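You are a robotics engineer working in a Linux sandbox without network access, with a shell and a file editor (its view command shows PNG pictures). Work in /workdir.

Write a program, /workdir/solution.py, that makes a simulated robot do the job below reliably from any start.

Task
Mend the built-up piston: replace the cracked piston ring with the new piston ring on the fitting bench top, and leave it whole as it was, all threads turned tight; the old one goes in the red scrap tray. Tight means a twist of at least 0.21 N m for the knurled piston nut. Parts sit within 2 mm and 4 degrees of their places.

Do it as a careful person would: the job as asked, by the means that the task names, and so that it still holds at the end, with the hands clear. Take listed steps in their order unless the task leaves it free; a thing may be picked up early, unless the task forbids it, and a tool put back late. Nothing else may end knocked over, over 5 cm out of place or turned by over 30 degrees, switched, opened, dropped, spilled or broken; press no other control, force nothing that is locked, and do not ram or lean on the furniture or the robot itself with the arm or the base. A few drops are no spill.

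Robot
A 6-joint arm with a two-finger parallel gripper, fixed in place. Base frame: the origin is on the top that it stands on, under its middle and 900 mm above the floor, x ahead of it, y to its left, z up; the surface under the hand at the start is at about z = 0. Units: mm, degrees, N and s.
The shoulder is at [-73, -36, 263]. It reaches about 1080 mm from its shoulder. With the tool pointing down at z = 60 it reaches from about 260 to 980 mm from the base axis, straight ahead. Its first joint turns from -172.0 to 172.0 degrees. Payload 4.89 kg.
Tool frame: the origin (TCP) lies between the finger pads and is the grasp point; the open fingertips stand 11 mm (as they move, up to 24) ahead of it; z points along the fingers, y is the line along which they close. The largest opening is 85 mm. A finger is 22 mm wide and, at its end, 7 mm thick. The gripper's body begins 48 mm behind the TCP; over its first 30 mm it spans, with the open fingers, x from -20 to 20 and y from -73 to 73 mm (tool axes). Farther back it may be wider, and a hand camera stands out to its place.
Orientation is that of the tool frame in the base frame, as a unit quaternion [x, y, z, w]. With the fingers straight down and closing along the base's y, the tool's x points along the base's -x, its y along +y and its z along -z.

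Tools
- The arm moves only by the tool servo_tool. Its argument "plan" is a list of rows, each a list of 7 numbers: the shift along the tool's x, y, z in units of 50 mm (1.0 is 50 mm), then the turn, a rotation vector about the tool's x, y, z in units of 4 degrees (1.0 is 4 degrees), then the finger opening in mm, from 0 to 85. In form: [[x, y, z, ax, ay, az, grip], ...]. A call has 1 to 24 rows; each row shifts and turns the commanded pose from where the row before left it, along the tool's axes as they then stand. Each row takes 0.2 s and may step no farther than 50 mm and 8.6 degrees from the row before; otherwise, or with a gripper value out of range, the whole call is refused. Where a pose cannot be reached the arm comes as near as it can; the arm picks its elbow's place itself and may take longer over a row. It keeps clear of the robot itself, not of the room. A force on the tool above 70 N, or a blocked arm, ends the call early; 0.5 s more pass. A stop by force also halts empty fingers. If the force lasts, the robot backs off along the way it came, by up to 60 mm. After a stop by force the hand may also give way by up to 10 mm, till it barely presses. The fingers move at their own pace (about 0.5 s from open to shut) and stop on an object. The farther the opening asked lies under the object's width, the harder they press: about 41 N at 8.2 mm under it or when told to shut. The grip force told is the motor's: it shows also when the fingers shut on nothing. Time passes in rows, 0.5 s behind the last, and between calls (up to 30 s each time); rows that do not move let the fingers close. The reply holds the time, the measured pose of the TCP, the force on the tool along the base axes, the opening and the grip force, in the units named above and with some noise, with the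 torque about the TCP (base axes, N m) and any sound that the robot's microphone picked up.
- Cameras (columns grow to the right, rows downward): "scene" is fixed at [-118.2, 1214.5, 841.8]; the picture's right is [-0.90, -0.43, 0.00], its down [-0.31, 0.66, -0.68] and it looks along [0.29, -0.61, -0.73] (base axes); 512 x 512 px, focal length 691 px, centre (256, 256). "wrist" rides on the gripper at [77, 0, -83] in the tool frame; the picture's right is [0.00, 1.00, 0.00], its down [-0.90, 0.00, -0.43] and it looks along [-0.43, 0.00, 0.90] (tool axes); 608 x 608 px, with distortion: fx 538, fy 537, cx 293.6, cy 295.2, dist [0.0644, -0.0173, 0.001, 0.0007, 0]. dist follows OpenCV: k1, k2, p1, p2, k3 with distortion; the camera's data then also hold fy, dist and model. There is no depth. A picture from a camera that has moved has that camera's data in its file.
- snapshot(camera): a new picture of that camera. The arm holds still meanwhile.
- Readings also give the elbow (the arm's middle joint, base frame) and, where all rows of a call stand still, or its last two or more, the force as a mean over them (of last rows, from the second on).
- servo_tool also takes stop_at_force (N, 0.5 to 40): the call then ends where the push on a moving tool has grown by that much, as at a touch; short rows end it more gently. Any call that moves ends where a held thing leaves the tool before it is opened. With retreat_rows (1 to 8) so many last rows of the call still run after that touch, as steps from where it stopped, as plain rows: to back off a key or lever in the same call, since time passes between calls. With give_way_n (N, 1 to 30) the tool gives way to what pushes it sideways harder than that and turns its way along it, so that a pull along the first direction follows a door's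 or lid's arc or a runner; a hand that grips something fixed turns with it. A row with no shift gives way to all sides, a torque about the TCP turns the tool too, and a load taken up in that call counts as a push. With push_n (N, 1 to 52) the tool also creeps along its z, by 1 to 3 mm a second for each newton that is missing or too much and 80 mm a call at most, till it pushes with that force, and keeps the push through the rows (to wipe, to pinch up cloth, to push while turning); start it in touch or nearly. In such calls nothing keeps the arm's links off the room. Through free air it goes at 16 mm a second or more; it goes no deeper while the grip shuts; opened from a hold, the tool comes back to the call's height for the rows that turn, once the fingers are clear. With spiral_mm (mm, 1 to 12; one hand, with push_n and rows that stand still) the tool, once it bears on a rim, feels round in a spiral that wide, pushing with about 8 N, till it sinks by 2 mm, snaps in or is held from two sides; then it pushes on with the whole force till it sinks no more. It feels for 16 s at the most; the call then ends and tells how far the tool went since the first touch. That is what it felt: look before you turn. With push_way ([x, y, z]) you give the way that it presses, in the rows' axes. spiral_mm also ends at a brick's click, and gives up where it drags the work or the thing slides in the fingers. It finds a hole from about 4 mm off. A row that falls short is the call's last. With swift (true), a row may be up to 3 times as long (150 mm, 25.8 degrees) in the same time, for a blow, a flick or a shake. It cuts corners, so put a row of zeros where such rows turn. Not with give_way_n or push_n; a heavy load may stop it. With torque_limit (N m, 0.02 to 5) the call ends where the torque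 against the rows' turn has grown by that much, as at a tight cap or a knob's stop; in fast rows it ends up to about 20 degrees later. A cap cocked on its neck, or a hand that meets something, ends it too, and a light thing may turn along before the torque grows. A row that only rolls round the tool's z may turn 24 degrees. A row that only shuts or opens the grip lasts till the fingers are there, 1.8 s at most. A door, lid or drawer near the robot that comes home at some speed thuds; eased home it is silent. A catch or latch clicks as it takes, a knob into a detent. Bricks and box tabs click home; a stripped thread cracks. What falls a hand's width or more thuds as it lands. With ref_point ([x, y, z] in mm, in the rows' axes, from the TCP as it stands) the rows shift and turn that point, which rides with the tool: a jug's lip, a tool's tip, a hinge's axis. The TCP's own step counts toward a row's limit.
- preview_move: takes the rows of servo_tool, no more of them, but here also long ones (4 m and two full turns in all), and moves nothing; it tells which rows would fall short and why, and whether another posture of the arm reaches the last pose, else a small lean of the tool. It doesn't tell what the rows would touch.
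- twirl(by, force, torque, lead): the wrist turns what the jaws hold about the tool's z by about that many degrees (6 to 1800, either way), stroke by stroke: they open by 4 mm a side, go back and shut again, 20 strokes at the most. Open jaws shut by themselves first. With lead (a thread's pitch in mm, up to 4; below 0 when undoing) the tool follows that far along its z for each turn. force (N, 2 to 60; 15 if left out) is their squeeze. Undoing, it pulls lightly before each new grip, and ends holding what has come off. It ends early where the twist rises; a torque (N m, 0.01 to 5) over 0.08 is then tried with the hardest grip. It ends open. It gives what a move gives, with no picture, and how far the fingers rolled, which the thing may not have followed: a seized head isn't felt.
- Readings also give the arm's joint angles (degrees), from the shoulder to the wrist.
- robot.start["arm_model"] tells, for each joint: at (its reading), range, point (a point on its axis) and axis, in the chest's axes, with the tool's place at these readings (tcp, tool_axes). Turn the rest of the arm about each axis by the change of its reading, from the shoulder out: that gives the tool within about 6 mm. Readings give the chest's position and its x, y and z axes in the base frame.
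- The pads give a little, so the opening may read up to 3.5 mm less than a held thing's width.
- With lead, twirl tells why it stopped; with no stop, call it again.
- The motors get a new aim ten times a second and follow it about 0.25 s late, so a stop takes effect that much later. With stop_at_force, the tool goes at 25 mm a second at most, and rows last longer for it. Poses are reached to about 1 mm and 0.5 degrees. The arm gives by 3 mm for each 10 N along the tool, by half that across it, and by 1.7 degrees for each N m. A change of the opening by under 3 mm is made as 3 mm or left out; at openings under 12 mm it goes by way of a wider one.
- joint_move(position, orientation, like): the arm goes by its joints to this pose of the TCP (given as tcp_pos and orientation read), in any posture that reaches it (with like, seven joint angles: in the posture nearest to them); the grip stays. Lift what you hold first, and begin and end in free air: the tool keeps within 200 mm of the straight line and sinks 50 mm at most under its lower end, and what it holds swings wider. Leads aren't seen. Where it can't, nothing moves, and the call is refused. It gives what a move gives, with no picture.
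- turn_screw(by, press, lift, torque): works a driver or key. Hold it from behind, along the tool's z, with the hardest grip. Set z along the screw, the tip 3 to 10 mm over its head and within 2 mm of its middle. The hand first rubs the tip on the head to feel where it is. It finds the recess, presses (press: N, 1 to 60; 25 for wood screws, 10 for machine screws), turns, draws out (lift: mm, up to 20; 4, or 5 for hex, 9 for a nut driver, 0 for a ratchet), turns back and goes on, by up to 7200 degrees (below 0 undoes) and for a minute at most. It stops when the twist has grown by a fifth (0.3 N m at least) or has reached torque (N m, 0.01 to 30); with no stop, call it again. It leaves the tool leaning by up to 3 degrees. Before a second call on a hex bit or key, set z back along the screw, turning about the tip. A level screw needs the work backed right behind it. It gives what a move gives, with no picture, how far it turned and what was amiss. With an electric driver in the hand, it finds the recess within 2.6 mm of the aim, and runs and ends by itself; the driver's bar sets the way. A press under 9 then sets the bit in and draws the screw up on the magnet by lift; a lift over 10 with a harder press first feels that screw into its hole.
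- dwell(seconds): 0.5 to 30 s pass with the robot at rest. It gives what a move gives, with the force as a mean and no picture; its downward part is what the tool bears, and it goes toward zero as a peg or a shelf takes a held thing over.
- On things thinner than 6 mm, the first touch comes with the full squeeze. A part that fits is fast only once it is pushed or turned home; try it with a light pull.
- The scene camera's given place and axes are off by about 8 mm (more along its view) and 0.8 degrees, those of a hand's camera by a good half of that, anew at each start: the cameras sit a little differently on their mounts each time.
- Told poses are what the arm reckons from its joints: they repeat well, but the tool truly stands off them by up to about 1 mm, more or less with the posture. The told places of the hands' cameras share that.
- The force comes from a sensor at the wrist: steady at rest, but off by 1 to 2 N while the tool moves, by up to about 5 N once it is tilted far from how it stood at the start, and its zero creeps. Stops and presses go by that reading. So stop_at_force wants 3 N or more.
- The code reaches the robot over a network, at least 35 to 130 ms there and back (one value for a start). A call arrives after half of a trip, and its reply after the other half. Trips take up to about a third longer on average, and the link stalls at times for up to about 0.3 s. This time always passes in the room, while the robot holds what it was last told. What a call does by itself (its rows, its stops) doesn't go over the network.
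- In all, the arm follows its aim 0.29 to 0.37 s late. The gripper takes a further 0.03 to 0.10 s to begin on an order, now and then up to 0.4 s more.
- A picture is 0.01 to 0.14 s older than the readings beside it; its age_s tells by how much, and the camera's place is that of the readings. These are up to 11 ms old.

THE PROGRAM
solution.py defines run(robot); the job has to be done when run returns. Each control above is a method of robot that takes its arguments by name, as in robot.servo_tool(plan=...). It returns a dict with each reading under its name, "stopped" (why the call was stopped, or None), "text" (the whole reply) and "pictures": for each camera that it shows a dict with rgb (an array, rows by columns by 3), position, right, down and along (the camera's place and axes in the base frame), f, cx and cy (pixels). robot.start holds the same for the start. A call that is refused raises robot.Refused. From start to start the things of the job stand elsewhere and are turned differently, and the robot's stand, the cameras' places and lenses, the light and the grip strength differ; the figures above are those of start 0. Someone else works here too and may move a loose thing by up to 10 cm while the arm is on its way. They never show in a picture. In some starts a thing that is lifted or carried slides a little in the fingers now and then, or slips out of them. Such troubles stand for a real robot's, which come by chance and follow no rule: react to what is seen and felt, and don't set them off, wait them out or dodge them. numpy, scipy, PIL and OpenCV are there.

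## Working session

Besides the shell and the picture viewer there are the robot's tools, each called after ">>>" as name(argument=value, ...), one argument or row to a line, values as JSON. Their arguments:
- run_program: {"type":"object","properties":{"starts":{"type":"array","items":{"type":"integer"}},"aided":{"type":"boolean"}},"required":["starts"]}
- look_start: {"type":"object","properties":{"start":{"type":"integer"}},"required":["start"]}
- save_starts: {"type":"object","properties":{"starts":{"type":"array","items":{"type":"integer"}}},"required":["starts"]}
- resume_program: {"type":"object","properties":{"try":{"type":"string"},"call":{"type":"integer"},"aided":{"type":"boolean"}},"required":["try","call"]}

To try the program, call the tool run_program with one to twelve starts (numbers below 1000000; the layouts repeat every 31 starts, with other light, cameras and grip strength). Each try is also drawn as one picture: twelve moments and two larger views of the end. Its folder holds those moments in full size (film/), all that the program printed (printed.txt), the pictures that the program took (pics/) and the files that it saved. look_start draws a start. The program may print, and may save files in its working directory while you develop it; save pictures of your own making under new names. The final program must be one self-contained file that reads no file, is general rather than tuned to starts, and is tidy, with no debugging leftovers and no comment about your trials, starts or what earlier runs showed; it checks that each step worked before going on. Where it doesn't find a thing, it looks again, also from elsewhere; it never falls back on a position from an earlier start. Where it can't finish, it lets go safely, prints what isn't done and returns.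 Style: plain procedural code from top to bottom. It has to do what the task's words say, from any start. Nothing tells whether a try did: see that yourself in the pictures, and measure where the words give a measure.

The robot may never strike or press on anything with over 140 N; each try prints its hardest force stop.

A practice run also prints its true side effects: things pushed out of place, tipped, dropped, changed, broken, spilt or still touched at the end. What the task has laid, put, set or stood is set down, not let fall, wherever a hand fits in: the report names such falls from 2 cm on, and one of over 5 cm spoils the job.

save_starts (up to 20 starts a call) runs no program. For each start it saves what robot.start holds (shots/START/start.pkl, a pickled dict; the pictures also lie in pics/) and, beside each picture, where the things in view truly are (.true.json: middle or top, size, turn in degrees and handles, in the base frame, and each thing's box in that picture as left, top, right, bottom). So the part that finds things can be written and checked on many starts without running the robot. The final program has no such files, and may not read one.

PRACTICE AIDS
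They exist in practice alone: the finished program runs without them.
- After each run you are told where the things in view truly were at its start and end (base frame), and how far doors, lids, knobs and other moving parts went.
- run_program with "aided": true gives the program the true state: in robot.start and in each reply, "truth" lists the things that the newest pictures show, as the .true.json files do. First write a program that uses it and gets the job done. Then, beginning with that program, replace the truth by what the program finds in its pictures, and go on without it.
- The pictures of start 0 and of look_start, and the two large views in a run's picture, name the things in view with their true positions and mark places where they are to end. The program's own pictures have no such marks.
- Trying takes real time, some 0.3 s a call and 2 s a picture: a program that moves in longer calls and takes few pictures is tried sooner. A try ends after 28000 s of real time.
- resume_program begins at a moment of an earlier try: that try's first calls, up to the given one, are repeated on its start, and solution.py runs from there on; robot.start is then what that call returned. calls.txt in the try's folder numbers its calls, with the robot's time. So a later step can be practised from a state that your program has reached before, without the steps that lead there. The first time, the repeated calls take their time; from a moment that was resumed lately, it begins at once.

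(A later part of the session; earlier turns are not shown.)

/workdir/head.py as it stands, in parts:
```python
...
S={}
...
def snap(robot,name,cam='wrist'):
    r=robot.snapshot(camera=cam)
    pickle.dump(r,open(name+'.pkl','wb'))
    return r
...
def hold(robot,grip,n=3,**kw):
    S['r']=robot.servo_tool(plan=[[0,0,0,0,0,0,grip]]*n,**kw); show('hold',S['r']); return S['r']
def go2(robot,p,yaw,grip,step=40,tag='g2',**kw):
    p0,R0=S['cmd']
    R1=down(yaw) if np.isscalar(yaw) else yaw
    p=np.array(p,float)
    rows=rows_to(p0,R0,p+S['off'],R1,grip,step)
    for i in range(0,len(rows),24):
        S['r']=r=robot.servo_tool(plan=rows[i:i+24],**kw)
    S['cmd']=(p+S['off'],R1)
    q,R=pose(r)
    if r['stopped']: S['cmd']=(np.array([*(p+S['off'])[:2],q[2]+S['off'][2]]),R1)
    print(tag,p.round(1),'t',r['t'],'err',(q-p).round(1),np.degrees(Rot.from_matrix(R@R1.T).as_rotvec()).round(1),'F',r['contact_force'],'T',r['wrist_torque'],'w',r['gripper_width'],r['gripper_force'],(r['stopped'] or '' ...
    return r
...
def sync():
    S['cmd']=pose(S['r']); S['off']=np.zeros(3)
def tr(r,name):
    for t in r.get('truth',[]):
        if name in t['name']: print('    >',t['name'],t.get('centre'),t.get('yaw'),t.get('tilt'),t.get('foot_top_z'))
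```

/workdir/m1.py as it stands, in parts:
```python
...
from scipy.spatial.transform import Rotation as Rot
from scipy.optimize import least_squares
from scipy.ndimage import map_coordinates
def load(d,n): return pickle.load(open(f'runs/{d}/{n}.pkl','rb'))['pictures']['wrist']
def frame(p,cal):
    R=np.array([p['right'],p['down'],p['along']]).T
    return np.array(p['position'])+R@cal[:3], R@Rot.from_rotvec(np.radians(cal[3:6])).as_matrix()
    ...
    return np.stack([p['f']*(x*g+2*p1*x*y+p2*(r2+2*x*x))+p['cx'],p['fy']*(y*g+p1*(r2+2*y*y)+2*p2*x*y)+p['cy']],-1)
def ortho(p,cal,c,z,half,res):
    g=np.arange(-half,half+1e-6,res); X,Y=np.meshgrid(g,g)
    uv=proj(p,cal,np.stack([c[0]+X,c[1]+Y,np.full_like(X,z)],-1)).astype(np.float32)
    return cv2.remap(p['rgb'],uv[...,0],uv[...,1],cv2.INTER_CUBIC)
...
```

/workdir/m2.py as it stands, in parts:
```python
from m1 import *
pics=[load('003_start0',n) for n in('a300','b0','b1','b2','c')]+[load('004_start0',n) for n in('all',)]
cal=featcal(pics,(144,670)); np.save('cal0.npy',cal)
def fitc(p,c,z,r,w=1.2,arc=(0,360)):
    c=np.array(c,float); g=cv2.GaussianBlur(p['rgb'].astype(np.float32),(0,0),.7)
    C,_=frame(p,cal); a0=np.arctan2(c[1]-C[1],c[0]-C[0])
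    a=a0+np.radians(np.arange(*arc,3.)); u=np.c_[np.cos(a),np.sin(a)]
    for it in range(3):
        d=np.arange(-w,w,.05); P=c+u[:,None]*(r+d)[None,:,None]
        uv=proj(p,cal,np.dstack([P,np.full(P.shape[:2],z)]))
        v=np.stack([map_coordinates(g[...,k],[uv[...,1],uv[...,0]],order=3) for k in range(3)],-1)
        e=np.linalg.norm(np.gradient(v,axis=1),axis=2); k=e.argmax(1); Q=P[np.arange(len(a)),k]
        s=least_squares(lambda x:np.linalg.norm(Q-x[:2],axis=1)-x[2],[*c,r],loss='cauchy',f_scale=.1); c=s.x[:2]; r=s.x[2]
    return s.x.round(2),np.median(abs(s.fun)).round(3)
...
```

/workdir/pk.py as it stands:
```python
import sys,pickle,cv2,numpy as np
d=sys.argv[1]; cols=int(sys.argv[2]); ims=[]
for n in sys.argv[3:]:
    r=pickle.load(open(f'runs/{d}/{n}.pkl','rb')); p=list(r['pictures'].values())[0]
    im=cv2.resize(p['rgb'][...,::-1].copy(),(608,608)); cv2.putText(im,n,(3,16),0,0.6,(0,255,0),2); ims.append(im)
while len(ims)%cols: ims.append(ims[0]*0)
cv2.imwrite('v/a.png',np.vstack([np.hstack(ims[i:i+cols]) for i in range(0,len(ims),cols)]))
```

View /workdir/runs/005_start0/film.png

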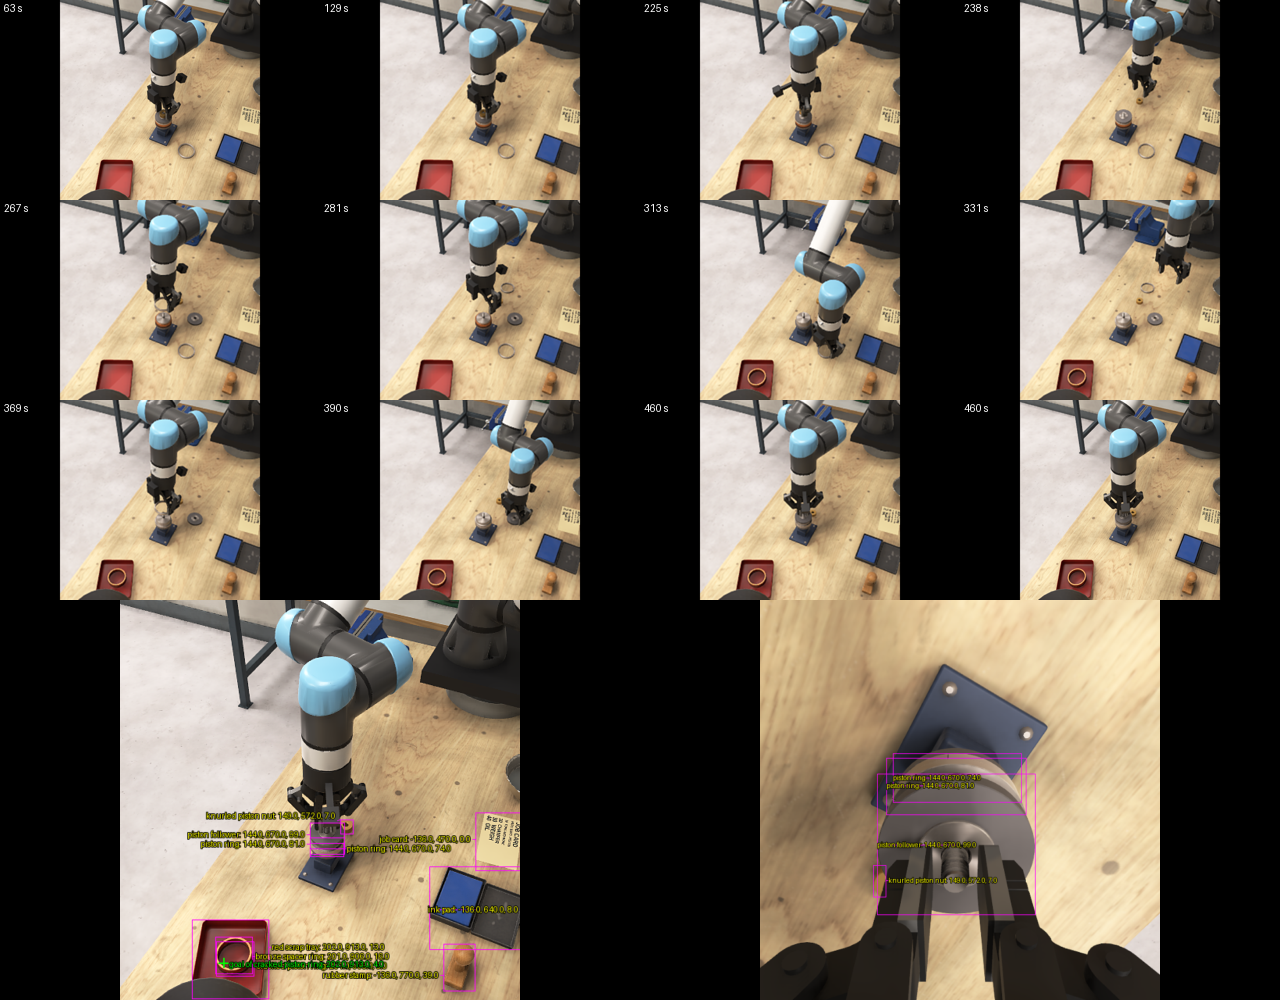

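```bash
cd /workdir; grep -v "^chest\|^elbow\|^joint" runs/005_start0/printed.txt | cut -c1-190 | sed -n 85,112p; tail -3 runs/004_start0/calls.txt;  tail -3 runs/005_start0/calls.txt; python3 pk.py 005_start0 3 y0 zz0 in0 tray zz3 in3; cp v/a.png v/b.png
```

```text
    > piston follower [60.0, 559.0, 5.0] 90.0 0 [0.0, 10.0]
    > knurled piston nut [150.0, 500.0, 7.0] 102.0 0 [0.0, 13.0]
    > cracked piston ring [201.0, 906.0, 8.0] 137.0 0 [4.0, 11.0]
hold t 378.2 p [145.5, 670.9, 100.3] q [-0.561, 0.828, 0.003, 0.002] F [0.0, 0.0, -0.1] T [-0.03, 0.02, 0.03] w 78.4 0.0 j7 3.0 stop None pics []
g2 [144.6 670.4 160. ] t 379.5 err [ 0.2 -0.4 -0.3] [ 0.5 -0.1  0.4] F [0.3, -0.4, -0.9] T [0.03, 0.06, 0.01] w 78.4 0.0 
g2 [ 61.2 560.1 160. ] t 381.0 err [ 0.6 -1.  -1.1] [ 0.7 -0.2  0.4] F [0.1, 0.1, -0.5] T [-0.02, 0.03, 0.02] w 78.4 0.1 
g2 [ 61.2 560.1  80. ] t 382.3 err [ 0.8 -0.3 -1. ] [ 0.5 -0.1  0.4] F [0.4, -0.8, -0.1] T [0.09, 0.05, 0.05] w 78.4 0.0 
g2 [ 61.2 560.1  40. ] t 383.5 err [ 0.8 -0.2 -1.5] [ 0.5 -0.1  0.4] F [-0.1, -0.8, 0.2] T [0.08, -0.01, 0.03] w 78.4 0.1 
  fine [ 61.2 560.1  20.2] t 384.6 err [ 0.9  0.2 -0.8] [0.4 0.  0.4] F [0.0, -0.2, 0.6] T [0.02, 0.02, 0.04] w 78.4 0.0 
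  fine [ 61.2 560.1  20.2] t 385.5 err [ 0.9  0.  -0.5] [0.4 0.  0.4] F [0.3, -0.1, 0.5] T [-0.01, 0.04, 0.03] w 78.4 0.1 
  fine [ 61.2 560.1  20.2] t 386.4 err [-0.2 -0.4 -0. ] [ 0.5 -0.1  0.4] F [0.9, -0.1, -0.1] T [-0.01, 0.13, 0.02] w 78.4 0.0 
  fine [ 61.2 560.1  20.2] t 387.4 err [-0.6  0.5 -0.5] [ 0.5 -0.1  0.4] F [0.2, -0.1, -0.5] T [0.0, 0.01, 0.02] w 78.4 0.0 
  fine [ 61.2 560.1  20.2] t 388.3 err [ 0.6 -0.1  0.4] [0.4 0.  0.4] F [0.2, -0.2, -0.4] T [0.02, 0.04, 0.02] w 78.4 0.1 
hold t 390.1 p [61.8, 560.0, 20.9] q [-0.561, 0.828, 0.004, 0.003] F [0.0, -0.3, 1.4] T [-0.06, 0.02, 0.02] w 60.2 40.6 j7 7.6 stop None pics []
g2 [ 61.2 560.1 160. ] t 392.2 err [-0.4 -1.  -0.1] [ 0.5 -0.1  0.4] F [0.8, -0.4, -2.8] T [0.04, 0.13, 0.01] w 60.2 40.7 
g2 [144.6 670.4 160. ] t 394.3 err [-1.  -0.5  1.2] [0.4 0.  0.4] F [-0.1, -0.5, -2.1] T [0.04, -0.02, 0.02] w 60.2 40.5 
  fine [144.6 670.4 142.1] t 395.5 err [-1.3 -0.6  0.9] [ 0.5 -0.1  0.4] F [-0.1, -0.3, -1.7] T [0.04, -0.01, 0.03] w 60.2 40.8 
  fine [144.6 670.4 142.1] t 396.4 err [-0.2 -0.1  0.4] [ 0.5 -0.1  0.4] F [0.0, -0.1, -1.6] T [-0.01, 0.0, 0.04] w 60.2 40.7 
  fine [144.6 670.4 142.1] t 397.4 err [-0.3 -0.1  0.4] [ 0.5 -0.1  0.4] F [-0.1, 0.0, -1.6] T [-0.02, -0.01, 0.04] w 60.2 40.4 
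  fine [144.6 670.4 142.1] t 398.3 err [ 0.5  0.4 -0.5] [ 0.5 -0.1  0.4] F [-0.7, 0.2, -1.8] T [-0.05, -0.1, 0.03] w 60.2 40.7 
  fine [144.6 670.4 142.1] t 399.2 err [-0.2 -0.1  0.1] [ 0.5 -0.1  0.4] F [0.0, 0.3, -1.8] T [-0.06, 0.01, 0.03] w 60.2 40.0 
g2 [144.6 670.4 108.6] t 400.6 err [-0.6  0.4 30.9] [ 0.5 -0.1  0.4] F [0.2, -0.6, -1.8] T [0.07, 0.03, 0.01] w 60.2 40.8 stopped in row 4: the force on the tool changed by
   bottom at 118.9
    > piston ring [144.0, 670.0, 74.0] 36.0 0 [70.0, 77.0]
    > piston ring [144.0, 670.0, 81.0] 90.0 0 [77.0, 84.0]
    > piston follower [144.0, 669.0, 123.0] 90.0 0 [118.0, 129.0]
    > knurled piston nut [150.0, 500.0, 7.0] 102.0 0 [0.0, 13.0]
    > cracked piston ring [201.0, 906.0, 8.0] 137.0 0 [4.0, 11.0]
93 302.0 s servo_tool
94 302.1 s snapshot
95 302.2 s snapshot
209 422.5 s snapshot
210 460.2 s twirl
211 460.4 s snapshot
```

View /workdir/v/b.png

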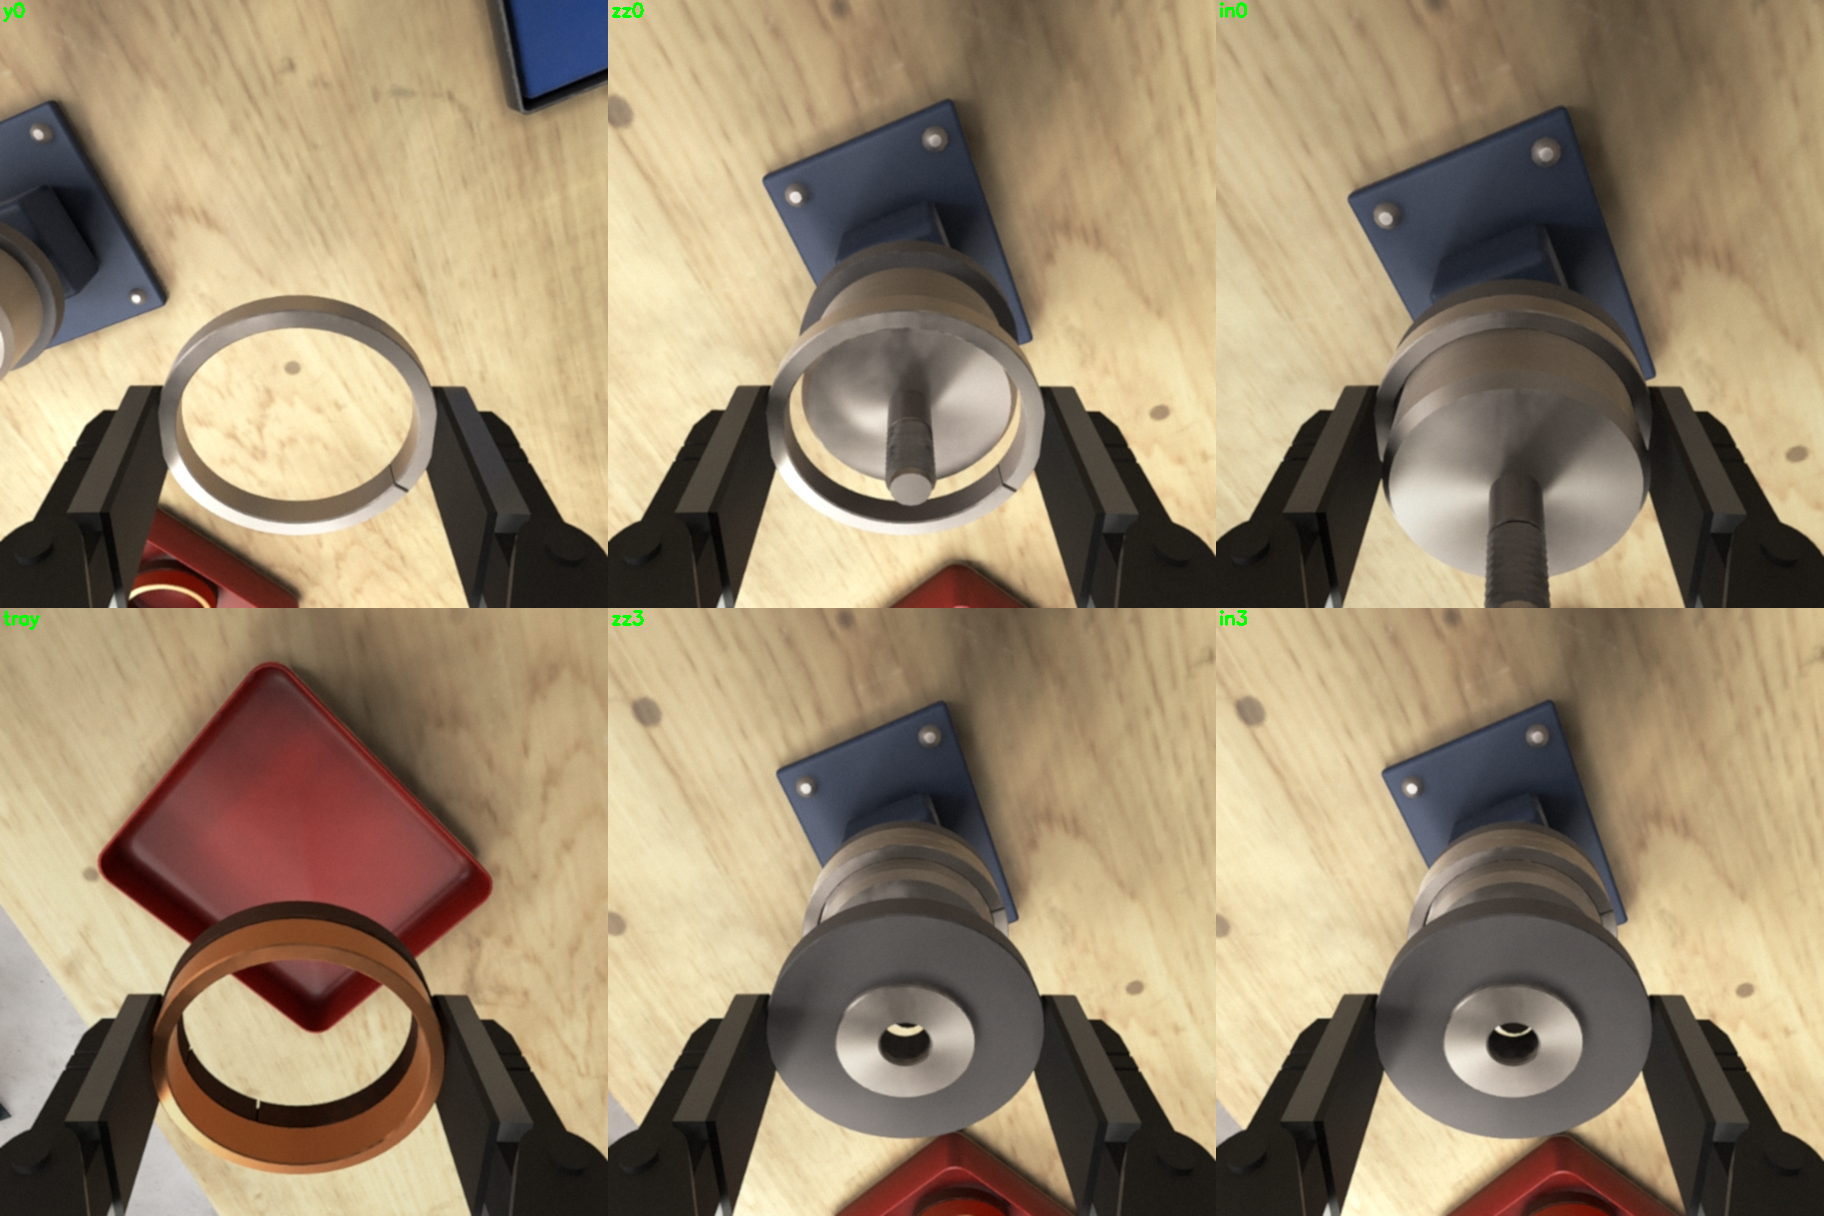

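```bash
cd /workdir; python3 - <<'E'
s=open('head.py').read()
s=s.replace("""    if r['stopped']: S['cmd']=(np.array([*(p+S['off'])[:2],q[2]+S['off'][2]]),R1)""","""    if r['stopped'] or np.linalg.norm(q-p)>2.5: sync()
    else:
        S['cmd']=(S['cmd'][0]+.3*(q-S['cmd'][0]),Rot.from_rotvec(.3*Rot.from_matrix(R@R1.T).as_rotvec()).as_matrix()@R1)""")
m=open('m1.py').read()
s+=m[m.index('from scipy.optimize'):m.index('def load')]+m[m.index('def frame'):m.index('def ortho')]
m=open('m2.py').read()
s+="cal=np.array([-0.95,-1.94,1.89,0.33,0.04,-0.05])\n"+m[m.index('def fitc'):m.index("for n in('a300'")]
open('head.py','w').write(s)
E
cat head.py > solution.py; cat >> solution.py <<'E'
def brief(r): print('  '.join(l for l in r['text'].split('\n') if not l.startswith(('chest','elbow'))))
def run(robot):
    S['r']=r=robot.servo_tool(plan=[[0,0,0,0,0,0,45]]*3); sync()
    c=np.array([144.65,670.35])
    yaw=np.degrees(np.arctan2(c[1],c[0]))-10
    go2(robot,[*c,160],yaw,45); xy=np.array([149.7,572.4])
    go2(robot,[*xy,160],yaw,45); go2(robot,[*xy,80],yaw,45)
    p=snap(robot,'a')['pictures']['wrist']; f=fitc(p,xy,13,13.5,2)[0]; print(f); xy=f[:2]
    go2(robot,[*xy,35],yaw,45);go2(robot,[*xy,26],yaw,45,step=5)
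    hold(robot,16); zg=S['r']['tcp_pos'][2]
    go2(robot,[*xy,160],yaw,16,step=20); r=go2(robot,[*c,160],yaw,16,step=20)
    r=go2(robot,[*c,zg+124],yaw,16,step=5)
    s=snap(robot,'b'); tr(s,'nut'); t=np.array(r['tcp_pos']); f=fitc(s['pictures']['wrist'],t[:2],t[2]-zg+13,13.5,1.5)[0]; print('held',f,f[:2]-t[:2])
    c2=c-(f[:2]-t[:2])
    r=go2(robot,[*c2,zg+121],yaw,16,step=2)
    r=go2(robot,[*c2,zg+108],yaw,16,step=1.5,stop_at_force=4); print('   bottom at',r['tcp_pos'][2]-zg)
    tr(snap(robot,'c'),'nut')
    r=robot.servo_tool(plan=[[0,0,0,0,0,0,16]]*4,push_n=4); brief(r); tr(snap(robot,'d'),'nut')
    r=robot.servo_tool(plan=[[0,0,0,0,0,-3,16]]*13,push_n=4); brief(r); tr(snap(robot,'e'),'nut')
    for k in range(3):
        r=robot.servo_tool(plan=[[0,0,0,0,0,2.5,16]]*10,push_n=4,torque_limit=.15); brief(r); tr(snap(robot,'f%d'%k),'nut')
    r=robot.servo_tool(plan=[[0,0,-.02,0,0,0,16]]*5,stop_at_force=5); brief(r); tr(snap(robot,'g'),'nut')
    for k in range(6):
        r=robot.twirl(by=1800,force=20,lead=1.5,torque=0.35); brief(r); tr(snap(robot,'n%d'%k),'nut')
        if r['stopped']: break
E
```

```text
(no output)
```

>>> resume_program(
  try="005_start0",
  call=211,
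  aided=true,
)

```text
start 0: the program crashed; ended at 450 s after 5 calls; force stops 1, the hardest at 70 N; side effects: none; picture: runs/006_start0/film.png
truly, at the start (base frame, mm): piston ring middle [36.0, 708.0, 4.0], turned 40.0 degrees; bronze spacer ring middle [144.0, 670.0, 82.0], turned 90.0 degrees; piston ring middle [144.0, 670.0, 90.0], turned 90.0 degrees; piston follower middle [144.0, 670.0, 99.0], turned 90.0 degrees; knurled piston nut middle [144.0, 670.0, 110.0], turned 90.0 degrees; cracked piston ring middle [144.0, 670.0, 74.0], turned 90.0 degrees; scrap tray top [204.0, 914.0, 4.0], turned 115.0 degrees; ear defenders middle [-296.0, 490.0, 418.0], turned -90.0 degrees; steel parts dish middle [-176.0, 300.0, 21.0], turned 90.0 degrees; job card middle [-136.0, 470.0, 0.0], turned 96.0 degrees; ink pad middle [-136.0, 640.0, 8.0], turned 90.0 degrees
truly, at the end (base frame, mm): piston ring middle [145.0, 670.0, 74.0], turned 40.0 degrees; bronze spacer ring middle [201.0, 906.0, 16.0], turned 134.0 degrees; piston ring middle [144.0, 670.0, 81.0], turned 90.0 degrees; piston follower middle [144.0, 670.0, 99.0], turned 90.0 degrees; knurled piston nut middle [139.0, 782.0, 7.0], turned -20.0 degrees; cracked piston ring middle [201.0, 906.0, 8.0], turned 133.0 degrees; scrap tray top [203.0, 913.0, 4.0], turned 115.0 degrees; ink pad middle [-136.0, 640.0, 8.0], turned 90.0 degrees; job card middle [-136.0, 470.0, 0.0], turned 96.0 degrees; rubber stamp middle [-136.0, 770.0, 39.0], turned 90.0 degrees; red scrap tray middle [203.0, 913.0, 13.0], turned 115.0 degrees; steel parts dish middle [-176.0, 300.0, 21.0], turned 90.0 degrees
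truly, parts that move: vice jaw slides from 0 (shut) to 80 (open) mm: 0 at the start, 0 to 0 on the way, 0 at the end
g2 [144.6 670.4 160. ] t 447.6 err [ 0.3 -0.1  0.5] [ 0.2 -0.  -0.3] F [0.4, 0.1, -0.9] T [-0.01, 0.07, 0.02] w 45.1 0.1 
g2 [149.7 572.4 160. ] t 448.9 err [-0.1 -0.3  0.6] [ 0.2 -0.   0. ] F [0.6, 0.4, -0.5] T [-0.07, 0.11, 0.04] w 45.1 0.0 
g2 [149.7 572.4  80. ] t 450.3 err [0.2 0.  0. ] [-0.  -0.2  0. ] F [-0.1, -0.2, 0.3] T [0.0, 0.0, 0.04] w 45.1 0.1 
Traceback (most recent call last):
  File "solution.py", line 80, in run
    p=snap(robot,'a')['pictures']['wrist']; f=fitc(p,xy,13,13.5,2)[0]; print(f); xy=f[:2]
                                              ^^^^
NameError: name 'fitc' is not defined
```

```bash
cd /workdir; python3 - <<'E'
m=open('m2.py').read()
f=m[m.index('def fitc'):m.rindex("for n in('a300'")]
open('head.py','a').write(f)
s=open('solution.py').read().replace("def brief",f+"def brief").replace("xy=np.array([149.7,572.4])","xy=np.array([t for t in snap(robot,'o')['truth'] if 'nut' in t['name']][0]['centre'][:2])+.5")
open('solution.py','w').write(s)
E
```

```text
(no output)
```

>>> resume_program(
  try="005_start0",
  call=211,
  aided=true,
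)

```text
start 0: the program ran to its end; ended at 627 s after 34 calls; force stops 0; side effects: none; picture: runs/007_start0/film.png
truly, at the start (base frame, mm): piston ring middle [36.0, 708.0, 4.0], turned 40.0 degrees; bronze spacer ring middle [144.0, 670.0, 82.0], turned 90.0 degrees; piston ring middle [144.0, 670.0, 90.0], turned 90.0 degrees; piston follower middle [144.0, 670.0, 99.0], turned 90.0 degrees; knurled piston nut middle [144.0, 670.0, 110.0], turned 90.0 degrees; cracked piston ring middle [144.0, 670.0, 74.0], turned 90.0 degrees; scrap tray top [204.0, 914.0, 4.0], turned 115.0 degrees; ear defenders middle [-296.0, 490.0, 418.0], turned -90.0 degrees; steel parts dish middle [-176.0, 300.0, 21.0], turned 90.0 degrees; job card middle [-136.0, 470.0, 0.0], turned 96.0 degrees; ink pad middle [-136.0, 640.0, 8.0], turned 90.0 degrees
truly, at the end (base frame, mm): piston ring middle [145.0, 670.0, 74.0], turned 40.0 degrees; bronze spacer ring middle [201.0, 906.0, 16.0], turned 134.0 degrees; piston ring middle [144.0, 670.0, 81.0], turned 90.0 degrees; piston follower middle [144.0, 670.0, 99.0], turned 87.0 degrees; knurled piston nut middle [144.0, 670.0, 110.0], turned -106.0 degrees; cracked piston ring middle [201.0, 906.0, 8.0], turned 133.0 degrees; scrap tray top [203.0, 913.0, 4.0], turned 115.0 degrees; red scrap tray middle [203.0, 913.0, 13.0], turned 115.0 degrees; ink pad middle [-136.0, 640.0, 8.0], turned 90.0 degrees; rubber stamp middle [-136.0, 770.0, 39.0], turned 90.0 degrees; job card middle [-136.0, 470.0, 0.0], turned 96.0 degrees
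oints allow a turn about the tool's z of: [120.0, -220.0]  stops so far: 1, the hardest at 70 N
    > knurled piston nut [144.0, 670.0, 119.0] 142.0 0 [112.0, 125.0]
t: 476.4  tcp_pos: [143.4, 670.3, 134.7]  orientation: [0.618, 0.786, 0.001, 0.0]  contact_force: [-0.4, -0.7, 3.7]  wrist_torque: [0.01, -0.01, 0.07]  gripper_width: 27.5  gripper_force: 40.7  joint angles: [71.5, 35.4, 0.0, 91.0, 126.5, 90.1, 147.9]  joints allow a turn about the tool's z of: [20.0, -320.0]  stops so far: 1, the hardest at 70 N
    > knurled piston nut [144.0, 670.0, 118.0] 42.0 0 [112.0, 125.0]
t: 478.4  tcp_pos: [143.4, 670.3, 134.7]  orientation: [0.619, 0.785, 0.001, 0.0]  contact_force: [-0.1, -0.8, -0.3]  wrist_torque: [0.05, 0.02, 0.01]  gripper_width: 27.5  gripper_force: 40.8  joint angles: [71.5, 35.4, 0.0, 91.0, 126.5, 90.1, 148.0]  joints allow a turn about the tool's z of: [20.0, -320.0]  stops so far: 1, the hardest at 70 N  stopped in row 5: the force on the tool changed by as much as was asked; the commanded pose now lies on the row's line, as far along as the tool got
    > knurled piston nut [144.0, 670.0, 118.0] 42.0 0 [112.0, 125.0]
t: 540.4  tcp_pos: [143.4, 670.2, 130.8]  orientation: [0.615, 0.789, 0.003, -0.001]  contact_force: [0.0, -0.1, -0.4]  mean force: [0.07, -0.02, -0.39]  wrist_torque: [0.0, 0.02, 0.03]  gripper_width: 41.3  gripper_force: 0.1  joint angles: [71.5, 35.6, 0.0, 91.4, 127.4, 90.0, 147.4]  stops so far: 1, the hardest at 70 N  fingers rolled: 900.0  strokes: 6
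    > knurled piston nut [144.0, 670.0, 114.0] -140.0 0 [108.0, 121.0]
t: 602.1  tcp_pos: [143.4, 670.1, 127.5]  orientation: [0.614, 0.789, 0.001, 0.0]  contact_force: [-0.3, -0.4, -0.4]  mean force: [-0.15, -0.32, -0.37]  wrist_torque: [0.03, -0.03, 0.03]  gripper_width: 40.6  gripper_force: 0.0  joint angles: [71.5, 36.0, 0.0, 91.3, 127.4, 90.0, 147.3]  stops so far: 1, the hardest at 70 N  fingers rolled: 900.0  strokes: 6
    > knurled piston nut [144.0, 670.0, 111.0] 33.0 0 [104.0, 117.0]
t: 627.2  tcp_pos: [143.1, 670.1, 127.6]  orientation: [-0.01, 1.0, 0.002, 0.001]  contact_force: [0.4, -0.2, -0.2]  mean force: [0.32, -0.24, -0.15]  wrist_torque: [0.03, 0.05, 0.03]  gripper_width: 40.6  gripper_force: 0.0  joint angles: [71.5, 35.9, 0.0, 91.5, 127.6, 90.1, 70.3]  stops so far: 1, the hardest at 70 N  fingers rolled: 156.0  strokes: 3  stopped: the twist at the wrist rose to the torque asked for
    > knurled piston nut [144.0, 670.0, 110.0] -106.0 0 [104.0, 117.0]
```

```bash
cd /workdir; cut -c1-420 runs/007_start0/printed.txt
```

```text
g2 [144.6 670.4 160. ] t 447.5 err [0.5 0.1 0.1] [ 0.   0.  -0.1] F [0.4, 0.4, -1.0] T [-0.08, 0.07, 0.02] w 45.1 0.2 
g2 [139.5 782.5 160. ] t 449.0 err [-0.9 -0.4 -0.2] [-0.3 -0.   0. ] F [0.8, -0.7, -0.6] T [0.11, 0.11, 0.03] w 45.1 0.0 
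g2 [139.5 782.5  80. ] t 450.1 err [-0.2  0.   0.3] [-0.2  0.   0. ] F [0.5, 0.0, 0.2] T [-0.01, 0.08, 0.04] w 45.1 0.1 
[140.   782.26  13.47]
g2 [140.  782.3  35. ] t 451.5 err [-0.2 -0.3  0.5] [-0.2  0.   0. ] F [-0.4, -0.8, 0.1] T [0.09, -0.05, 0.05] w 45.1 0.1 
g2 [140.  782.3  26. ] t 452.6 err [-0.1  0.4  0. ] [0. 0. 0.] F [0.1, -0.9, 0.1] T [0.1, 0.02, 0.05] w 45.1 0.1 
hold t 454.3 p [139.8, 782.8, 26.2] q [-0.558, 0.83, 0.0, 0.0] F [0.1, -0.4, 0.7] T [0.07, 0.07, 0.04] w 28.2 40.7 j7 6.6 stop None pics []
g2 [140.  782.3 160. ] t 456.4 err [ 0.7 -0.1  0.2] [0. 0. 0.] F [0.0, -0.8, -1.3] T [0.1, 0.01, 0.02] w 28.2 41.2 
g2 [144.6 670.4 160. ] t 458.3 err [-0.6 -0.2 -0.3] [ 0.2 -0.   0. ] F [0.6, -0.4, -0.7] T [0.05, 0.11, 0.02] w 28.2 40.6 
g2 [144.6 670.4 150.2] t 459.4 err [ 0.4  0.1 -0.8] [ 0.1 -0.1  0. ] F [-0.2, -0.6, -0.2] T [0.07, -0.02, 0.04] w 28.2 40.5 
    > knurled piston nut [145.0, 669.0, 130.0] -20.0 0 [123.0, 137.0]
held [146.   670.27  13.54] [ 0.9  -0.23]
g2 [143.8 670.6 147.2] t 460.8 err [ 0.2 -0.7  0. ] [ 0.1 -0.1  0. ] F [0.3, -0.1, -0.3] T [0.0, 0.05, 0.05] w 28.2 40.5 
g2 [143.8 670.6 134.2] t 462.9 err [0.2 0.3 5.2] [0.1 0.1 0. ] F [0.0, 0.0, 0.6] T [0.04, 0.02, 0.05] w 28.2 40.7 stopped in row 7: the force on the tool changed by
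   bottom at 113.2
    > knurled piston nut [144.0, 670.0, 119.0] -19.0 0 [113.0, 126.0]
t: 464.5  tcp_pos: [144.0, 670.9, 139.4]  orientation: [-0.558, 0.83, 0.0, 0.001]  contact_force: [-0.1, -1.7, 4.9]  mean force: [-0.03, -1.09, 3.43]  wrist_torque: [0.02, 0.07, 0.05]  gripper_width: 28.2  gripper_force: 40.7  joint angles: [71.4, 35.1, 0.0, 90.7, 126.0, 90.0, 3.6]  joints allow a turn about the tool's z of: [170.0, -170.0]  stops so far: 1, the hardest at 70 N
    > knurled piston nut [144.0, 670.0, 119.0] -19.0 0 [113.0, 126.0]
t: 467.9  tcp_pos: [143.5, 670.3, 135.9]  orientation: [0.929, 0.371, 0.001, 0.0]  contact_force: [0.1, -0.7, 0.8]  wrist_torque: [0.09, 0.04, -0.12]  gripper_width: 27.5  gripper_force: 40.5  joint angles: [71.5, 35.3, 0.0, 91.0, 126.4, 90.0, -152.1]  joints allow a turn about the tool's z of: [320.0, -20.0]  stops so far: 1, the hardest at 70 N
    > knurled piston nut [144.0, 670.0, 119.0] -18.0 0 [113.0, 126.0]
t: 470.8  tcp_pos: [143.5, 670.0, 135.4]  orientation: [0.882, -0.471, -0.001, -0.002]  contact_force: [-0.2, -1.8, 4.9]  wrist_torque: [0.01, 0.03, 0.07]  gripper_width: 27.5  gripper_force: 40.7  joint angles: [71.4, 35.3, 0.0, 91.1, 126.6, 89.9, -52.3]  joints allow a turn about the tool's z of: [220.0, -120.0]  stops so far: 1, the hardest at 70 N
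    > knurled piston nut [144.0, 670.0, 119.0] -118.0 0 [112.0, 125.0]
t: 473.6  tcp_pos: [143.3, 670.1, 135.1]  orientation: [-0.205, 0.979, 0.001, 0.002]  contact_force: [0.0, -0.9, 3.0]  wrist_torque: [0.04, 0.05, 0.07]  gripper_width: 27.5  gripper_force: 40.6  joint angles: [71.5, 35.3, 0.0, 91.1, 126.7, 90.1, 47.9]  joints allow a turn about the tool's z of: [120.0, -220.0]  stops so far: 1, the hardest at 70 N
    > knurled piston nut [144.0, 670.0, 119.0] 142.0 0 [112.0, 125.0]
t: 476.4  tcp_pos: [143.4, 670.3, 134.7]  orientation: [0.618, 0.786, 0.001, 0.0]  contact_force: [-0.4, -0.7, 3.7]  wrist_torque: [0.01, -0.01, 0.07]  gripper_width: 27.5  gripper_force: 40.7  joint angles: [71.5, 35.4, 0.0, 91.0, 126.5, 90.1, 147.9]  joints allow a turn about the tool's z of: [20.0, -320.0]  stops so far: 1, the hardest at 70 N
    > knurled piston nut [144.0, 670.0, 118.0] 42.0 0 [112.0, 125.0]
t: 478.4  tcp_pos: [143.4, 670.3, 134.7]  orientation: [0.619, 0.785, 0.001, 0.0]  contact_force: [-0.1, -0.8, -0.3]  wrist_torque: [0.05, 0.02, 0.01]  gripper_width: 27.5  gripper_force: 40.8  joint angles: [71.5, 35.4, 0.0, 91.0, 126.5, 90.1, 148.0]  joints allow a turn about the tool's z of: [20.0, -320.0]  stops so far: 1, the hardest at 70 N  stopped in row 5: the force on the tool changed by as much as was aske
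    > knurled piston nut [144.0, 670.0, 118.0] 42.0 0 [112.0, 125.0]
t: 540.4  tcp_pos: [143.4, 670.2, 130.8]  orientation: [0.615, 0.789, 0.003, -0.001]  contact_force: [0.0, -0.1, -0.4]  mean force: [0.07, -0.02, -0.39]  wrist_torque: [0.0, 0.02, 0.03]  gripper_width: 41.3  gripper_force: 0.1  joint angles: [71.5, 35.6, 0.0, 91.4, 127.4, 90.0, 147.4]  stops so far: 1, the hardest at 70 N  fingers rolled: 900.0  strokes: 6
    > knurled piston nut [144.0, 670.0, 114.0] -140.0 0 [108.0, 121.0]
t: 602.1  tcp_pos: [143.4, 670.1, 127.5]  orientation: [0.614, 0.789, 0.001, 0.0]  contact_force: [-0.3, -0.4, -0.4]  mean force: [-0.15, -0.32, -0.37]  wrist_torque: [0.03, -0.03, 0.03]  gripper_width: 40.6  gripper_force: 0.0  joint angles: [71.5, 36.0, 0.0, 91.3, 127.4, 90.0, 147.3]  stops so far: 1, the hardest at 70 N  fingers rolled: 900.0  strokes: 6
    > knurled piston nut [144.0, 670.0, 111.0] 33.0 0 [104.0, 117.0]
t: 627.2  tcp_pos: [143.1, 670.1, 127.6]  orientation: [-0.01, 1.0, 0.002, 0.001]  contact_force: [0.4, -0.2, -0.2]  mean force: [0.32, -0.24, -0.15]  wrist_torque: [0.03, 0.05, 0.03]  gripper_width: 40.6  gripper_force: 0.0  joint angles: [71.5, 35.9, 0.0, 91.5, 127.6, 90.1, 70.3]  stops so far: 1, the hardest at 70 N  fingers rolled: 156.0  strokes: 3  stopped: the twist at the wrist rose to the torque asked for
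    > knurled piston nut [144.0, 670.0, 110.0] -106.0 0 [104.0, 117.0]
```

```bash
cd /workdir; tail -2 runs/007_start0/calls.txt; cat head.py > solution.py; cat >> solution.py <<'E'
def brief(r): print('  '.join(l for l in r['text'].split('\n') if not l.startswith(('chest','elbow','joint','orien','stops','gripper_f'))),'j7',r['joint angles'][-1])
def run(robot):
    r=robot.servo_tool(plan=[[0,0,-.04,0,0,0,40]]*1); brief(r)
    r=robot.servo_tool(plan=[[0,0,0,0,0,0,0]]*4); brief(r)
    for k in range(10):
        r=robot.servo_tool(plan=[[0,0,0,0,0,-.5,0]]*(1 if k<5 else 4)); brief(r); tr(snap(robot,'n'),'nut')
    for k in range(24):
        r=robot.servo_tool(plan=[[0,0,0,0,0,.5,0]]*2); brief(r); tr(snap(robot,'n'),'nut')
E
```

```text
244 627.2 s twirl
245 627.3 s snapshot
```

>>> resume_program(
  try="007_start0",
  call=244,
  aided=true,
)

```text
start 0: the program ran to its end; ended at 675 s after 70 calls; force stops 0; side effects: piston nut is still touched; picture: runs/008_start0/film.png
truly, at the start (base frame, mm): piston ring middle [36.0, 708.0, 4.0], turned 40.0 degrees; bronze spacer ring middle [144.0, 670.0, 82.0], turned 90.0 degrees; piston ring middle [144.0, 670.0, 90.0], turned 90.0 degrees; piston follower middle [144.0, 670.0, 99.0], turned 90.0 degrees; knurled piston nut middle [144.0, 670.0, 110.0], turned 90.0 degrees; cracked piston ring middle [144.0, 670.0, 74.0], turned 90.0 degrees; scrap tray top [204.0, 914.0, 4.0], turned 115.0 degrees; ear defenders middle [-296.0, 490.0, 418.0], turned -90.0 degrees; steel parts dish middle [-176.0, 300.0, 21.0], turned 90.0 degrees; job card middle [-136.0, 470.0, 0.0], turned 96.0 degrees; ink pad middle [-136.0, 640.0, 8.0], turned 90.0 degrees
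truly, at the end (base frame, mm): piston ring middle [145.0, 670.0, 74.0], turned 40.0 degrees; bronze spacer ring middle [201.0, 906.0, 16.0], turned 134.0 degrees; piston ring middle [144.0, 670.0, 81.0], turned 90.0 degrees; piston follower middle [144.0, 670.0, 99.0], turned 87.0 degrees; knurled piston nut middle [144.0, 670.0, 110.0], turned -105.0 degrees; cracked piston ring middle [201.0, 906.0, 8.0], turned 133.0 degrees; scrap tray top [203.0, 913.0, 4.0], turned 115.0 degrees; red scrap tray middle [203.0, 913.0, 13.0], turned 115.0 degrees; ink pad middle [-136.0, 640.0, 8.0], turned 90.0 degrees; rubber stamp middle [-136.0, 770.0, 39.0], turned 90.0 degrees; job card middle [-136.0, 470.0, 0.0], turned 96.0 degrees
pos: [142.5, 670.3, 129.5]  contact_force: [0.8, 0.1, -0.3]  wrist_torque: [-0.09, 0.14, 0.61]  gripper_width: 27.2 j7 71.1
    > knurled piston nut [144.0, 670.0, 110.0] -104.0 0 [104.0, 117.0]
t: 660.9  tcp_pos: [142.4, 670.4, 129.5]  contact_force: [-1.8, -1.8, -0.6]  wrist_torque: [0.07, 0.09, 0.5]  gripper_width: 27.5 j7 75.5
    > knurled piston nut [144.0, 670.0, 110.0] -104.0 0 [104.0, 117.0]
t: 662.1  tcp_pos: [142.7, 670.4, 129.5]  contact_force: [0.5, -0.3, -0.6]  wrist_torque: [-0.12, 0.09, 0.41]  gripper_width: 27.5 j7 79.4
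    > knurled piston nut [144.0, 670.0, 110.0] -104.0 0 [104.0, 117.0]
t: 663.5  tcp_pos: [142.5, 670.5, 129.5]  contact_force: [0.0, 1.0, 0.1]  wrist_torque: [-0.01, 0.01, 0.36]  gripper_width: 28.2 j7 83.7
    > knurled piston nut [144.0, 670.0, 110.0] -104.0 0 [104.0, 117.0]
t: 664.8  tcp_pos: [142.6, 670.5, 129.5]  contact_force: [0.3, -1.1, 0.6]  wrist_torque: [-0.05, 0.12, 0.27]  gripper_width: 28.2 j7 87.5
    > knurled piston nut [144.0, 670.0, 110.0] -105.0 0 [104.0, 117.0]
t: 666.9  tcp_pos: [142.5, 670.6, 129.5]  contact_force: [0.3, -1.4, -0.2]  wrist_torque: [-0.03, 0.17, 0.1]  gripper_width: 27.5 j7 92.1
    > knurled piston nut [144.0, 670.0, 110.0] -105.0 0 [104.0, 117.0]
t: 668.1  tcp_pos: [142.9, 670.5, 129.6]  contact_force: [-0.5, -0.2, -0.3]  wrist_torque: [0.08, -0.04, 0.13]  gripper_width: 27.5 j7 96.0
    > knurled piston nut [144.0, 670.0, 110.0] -105.0 0 [104.0, 117.0]
t: 669.3  tcp_pos: [142.9, 670.5, 129.8]  contact_force: [0.0, -0.6, 0.0]  wrist_torque: [0.05, 0.01, 0.01]  gripper_width: 27.2 j7 100.1
    > knurled piston nut [144.0, 670.0, 110.0] -105.0 0 [104.0, 117.0]
t: 670.6  tcp_pos: [142.9, 670.6, 129.9]  contact_force: [0.2, 0.3, -0.3]  wrist_torque: [-0.05, 0.03, 0.29]  gripper_width: 26.9 j7 103.6
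    > knurled piston nut [144.0, 670.0, 110.0] -105.0 0 [104.0, 117.0]
t: 671.8  tcp_pos: [142.8, 670.7, 130.0]  contact_force: [0.3, -0.3, 0.3]  wrist_torque: [0.15, -0.08, 0.58]  gripper_width: 26.9 j7 107.2
    > knurled piston nut [144.0, 670.0, 110.0] -105.0 0 [104.0, 117.0]
t: 673.1  tcp_pos: [143.0, 670.4, 129.9]  contact_force: [1.0, -0.5, -0.2]  wrist_torque: [-0.05, 0.08, 0.52]  gripper_width: 27.2 j7 111.1
    > knurled piston nut [144.0, 670.0, 110.0] -105.0 0 [104.0, 117.0]
t: 674.3  tcp_pos: [142.9, 670.6, 129.9]  contact_force: [0.3, 0.2, -0.5]  wrist_torque: [-0.05, 0.1, 0.45]  gripper_width: 27.5 j7 115.2
    > knurled piston nut [144.0, 670.0, 110.0] -105.0 0 [104.0, 117.0]
```

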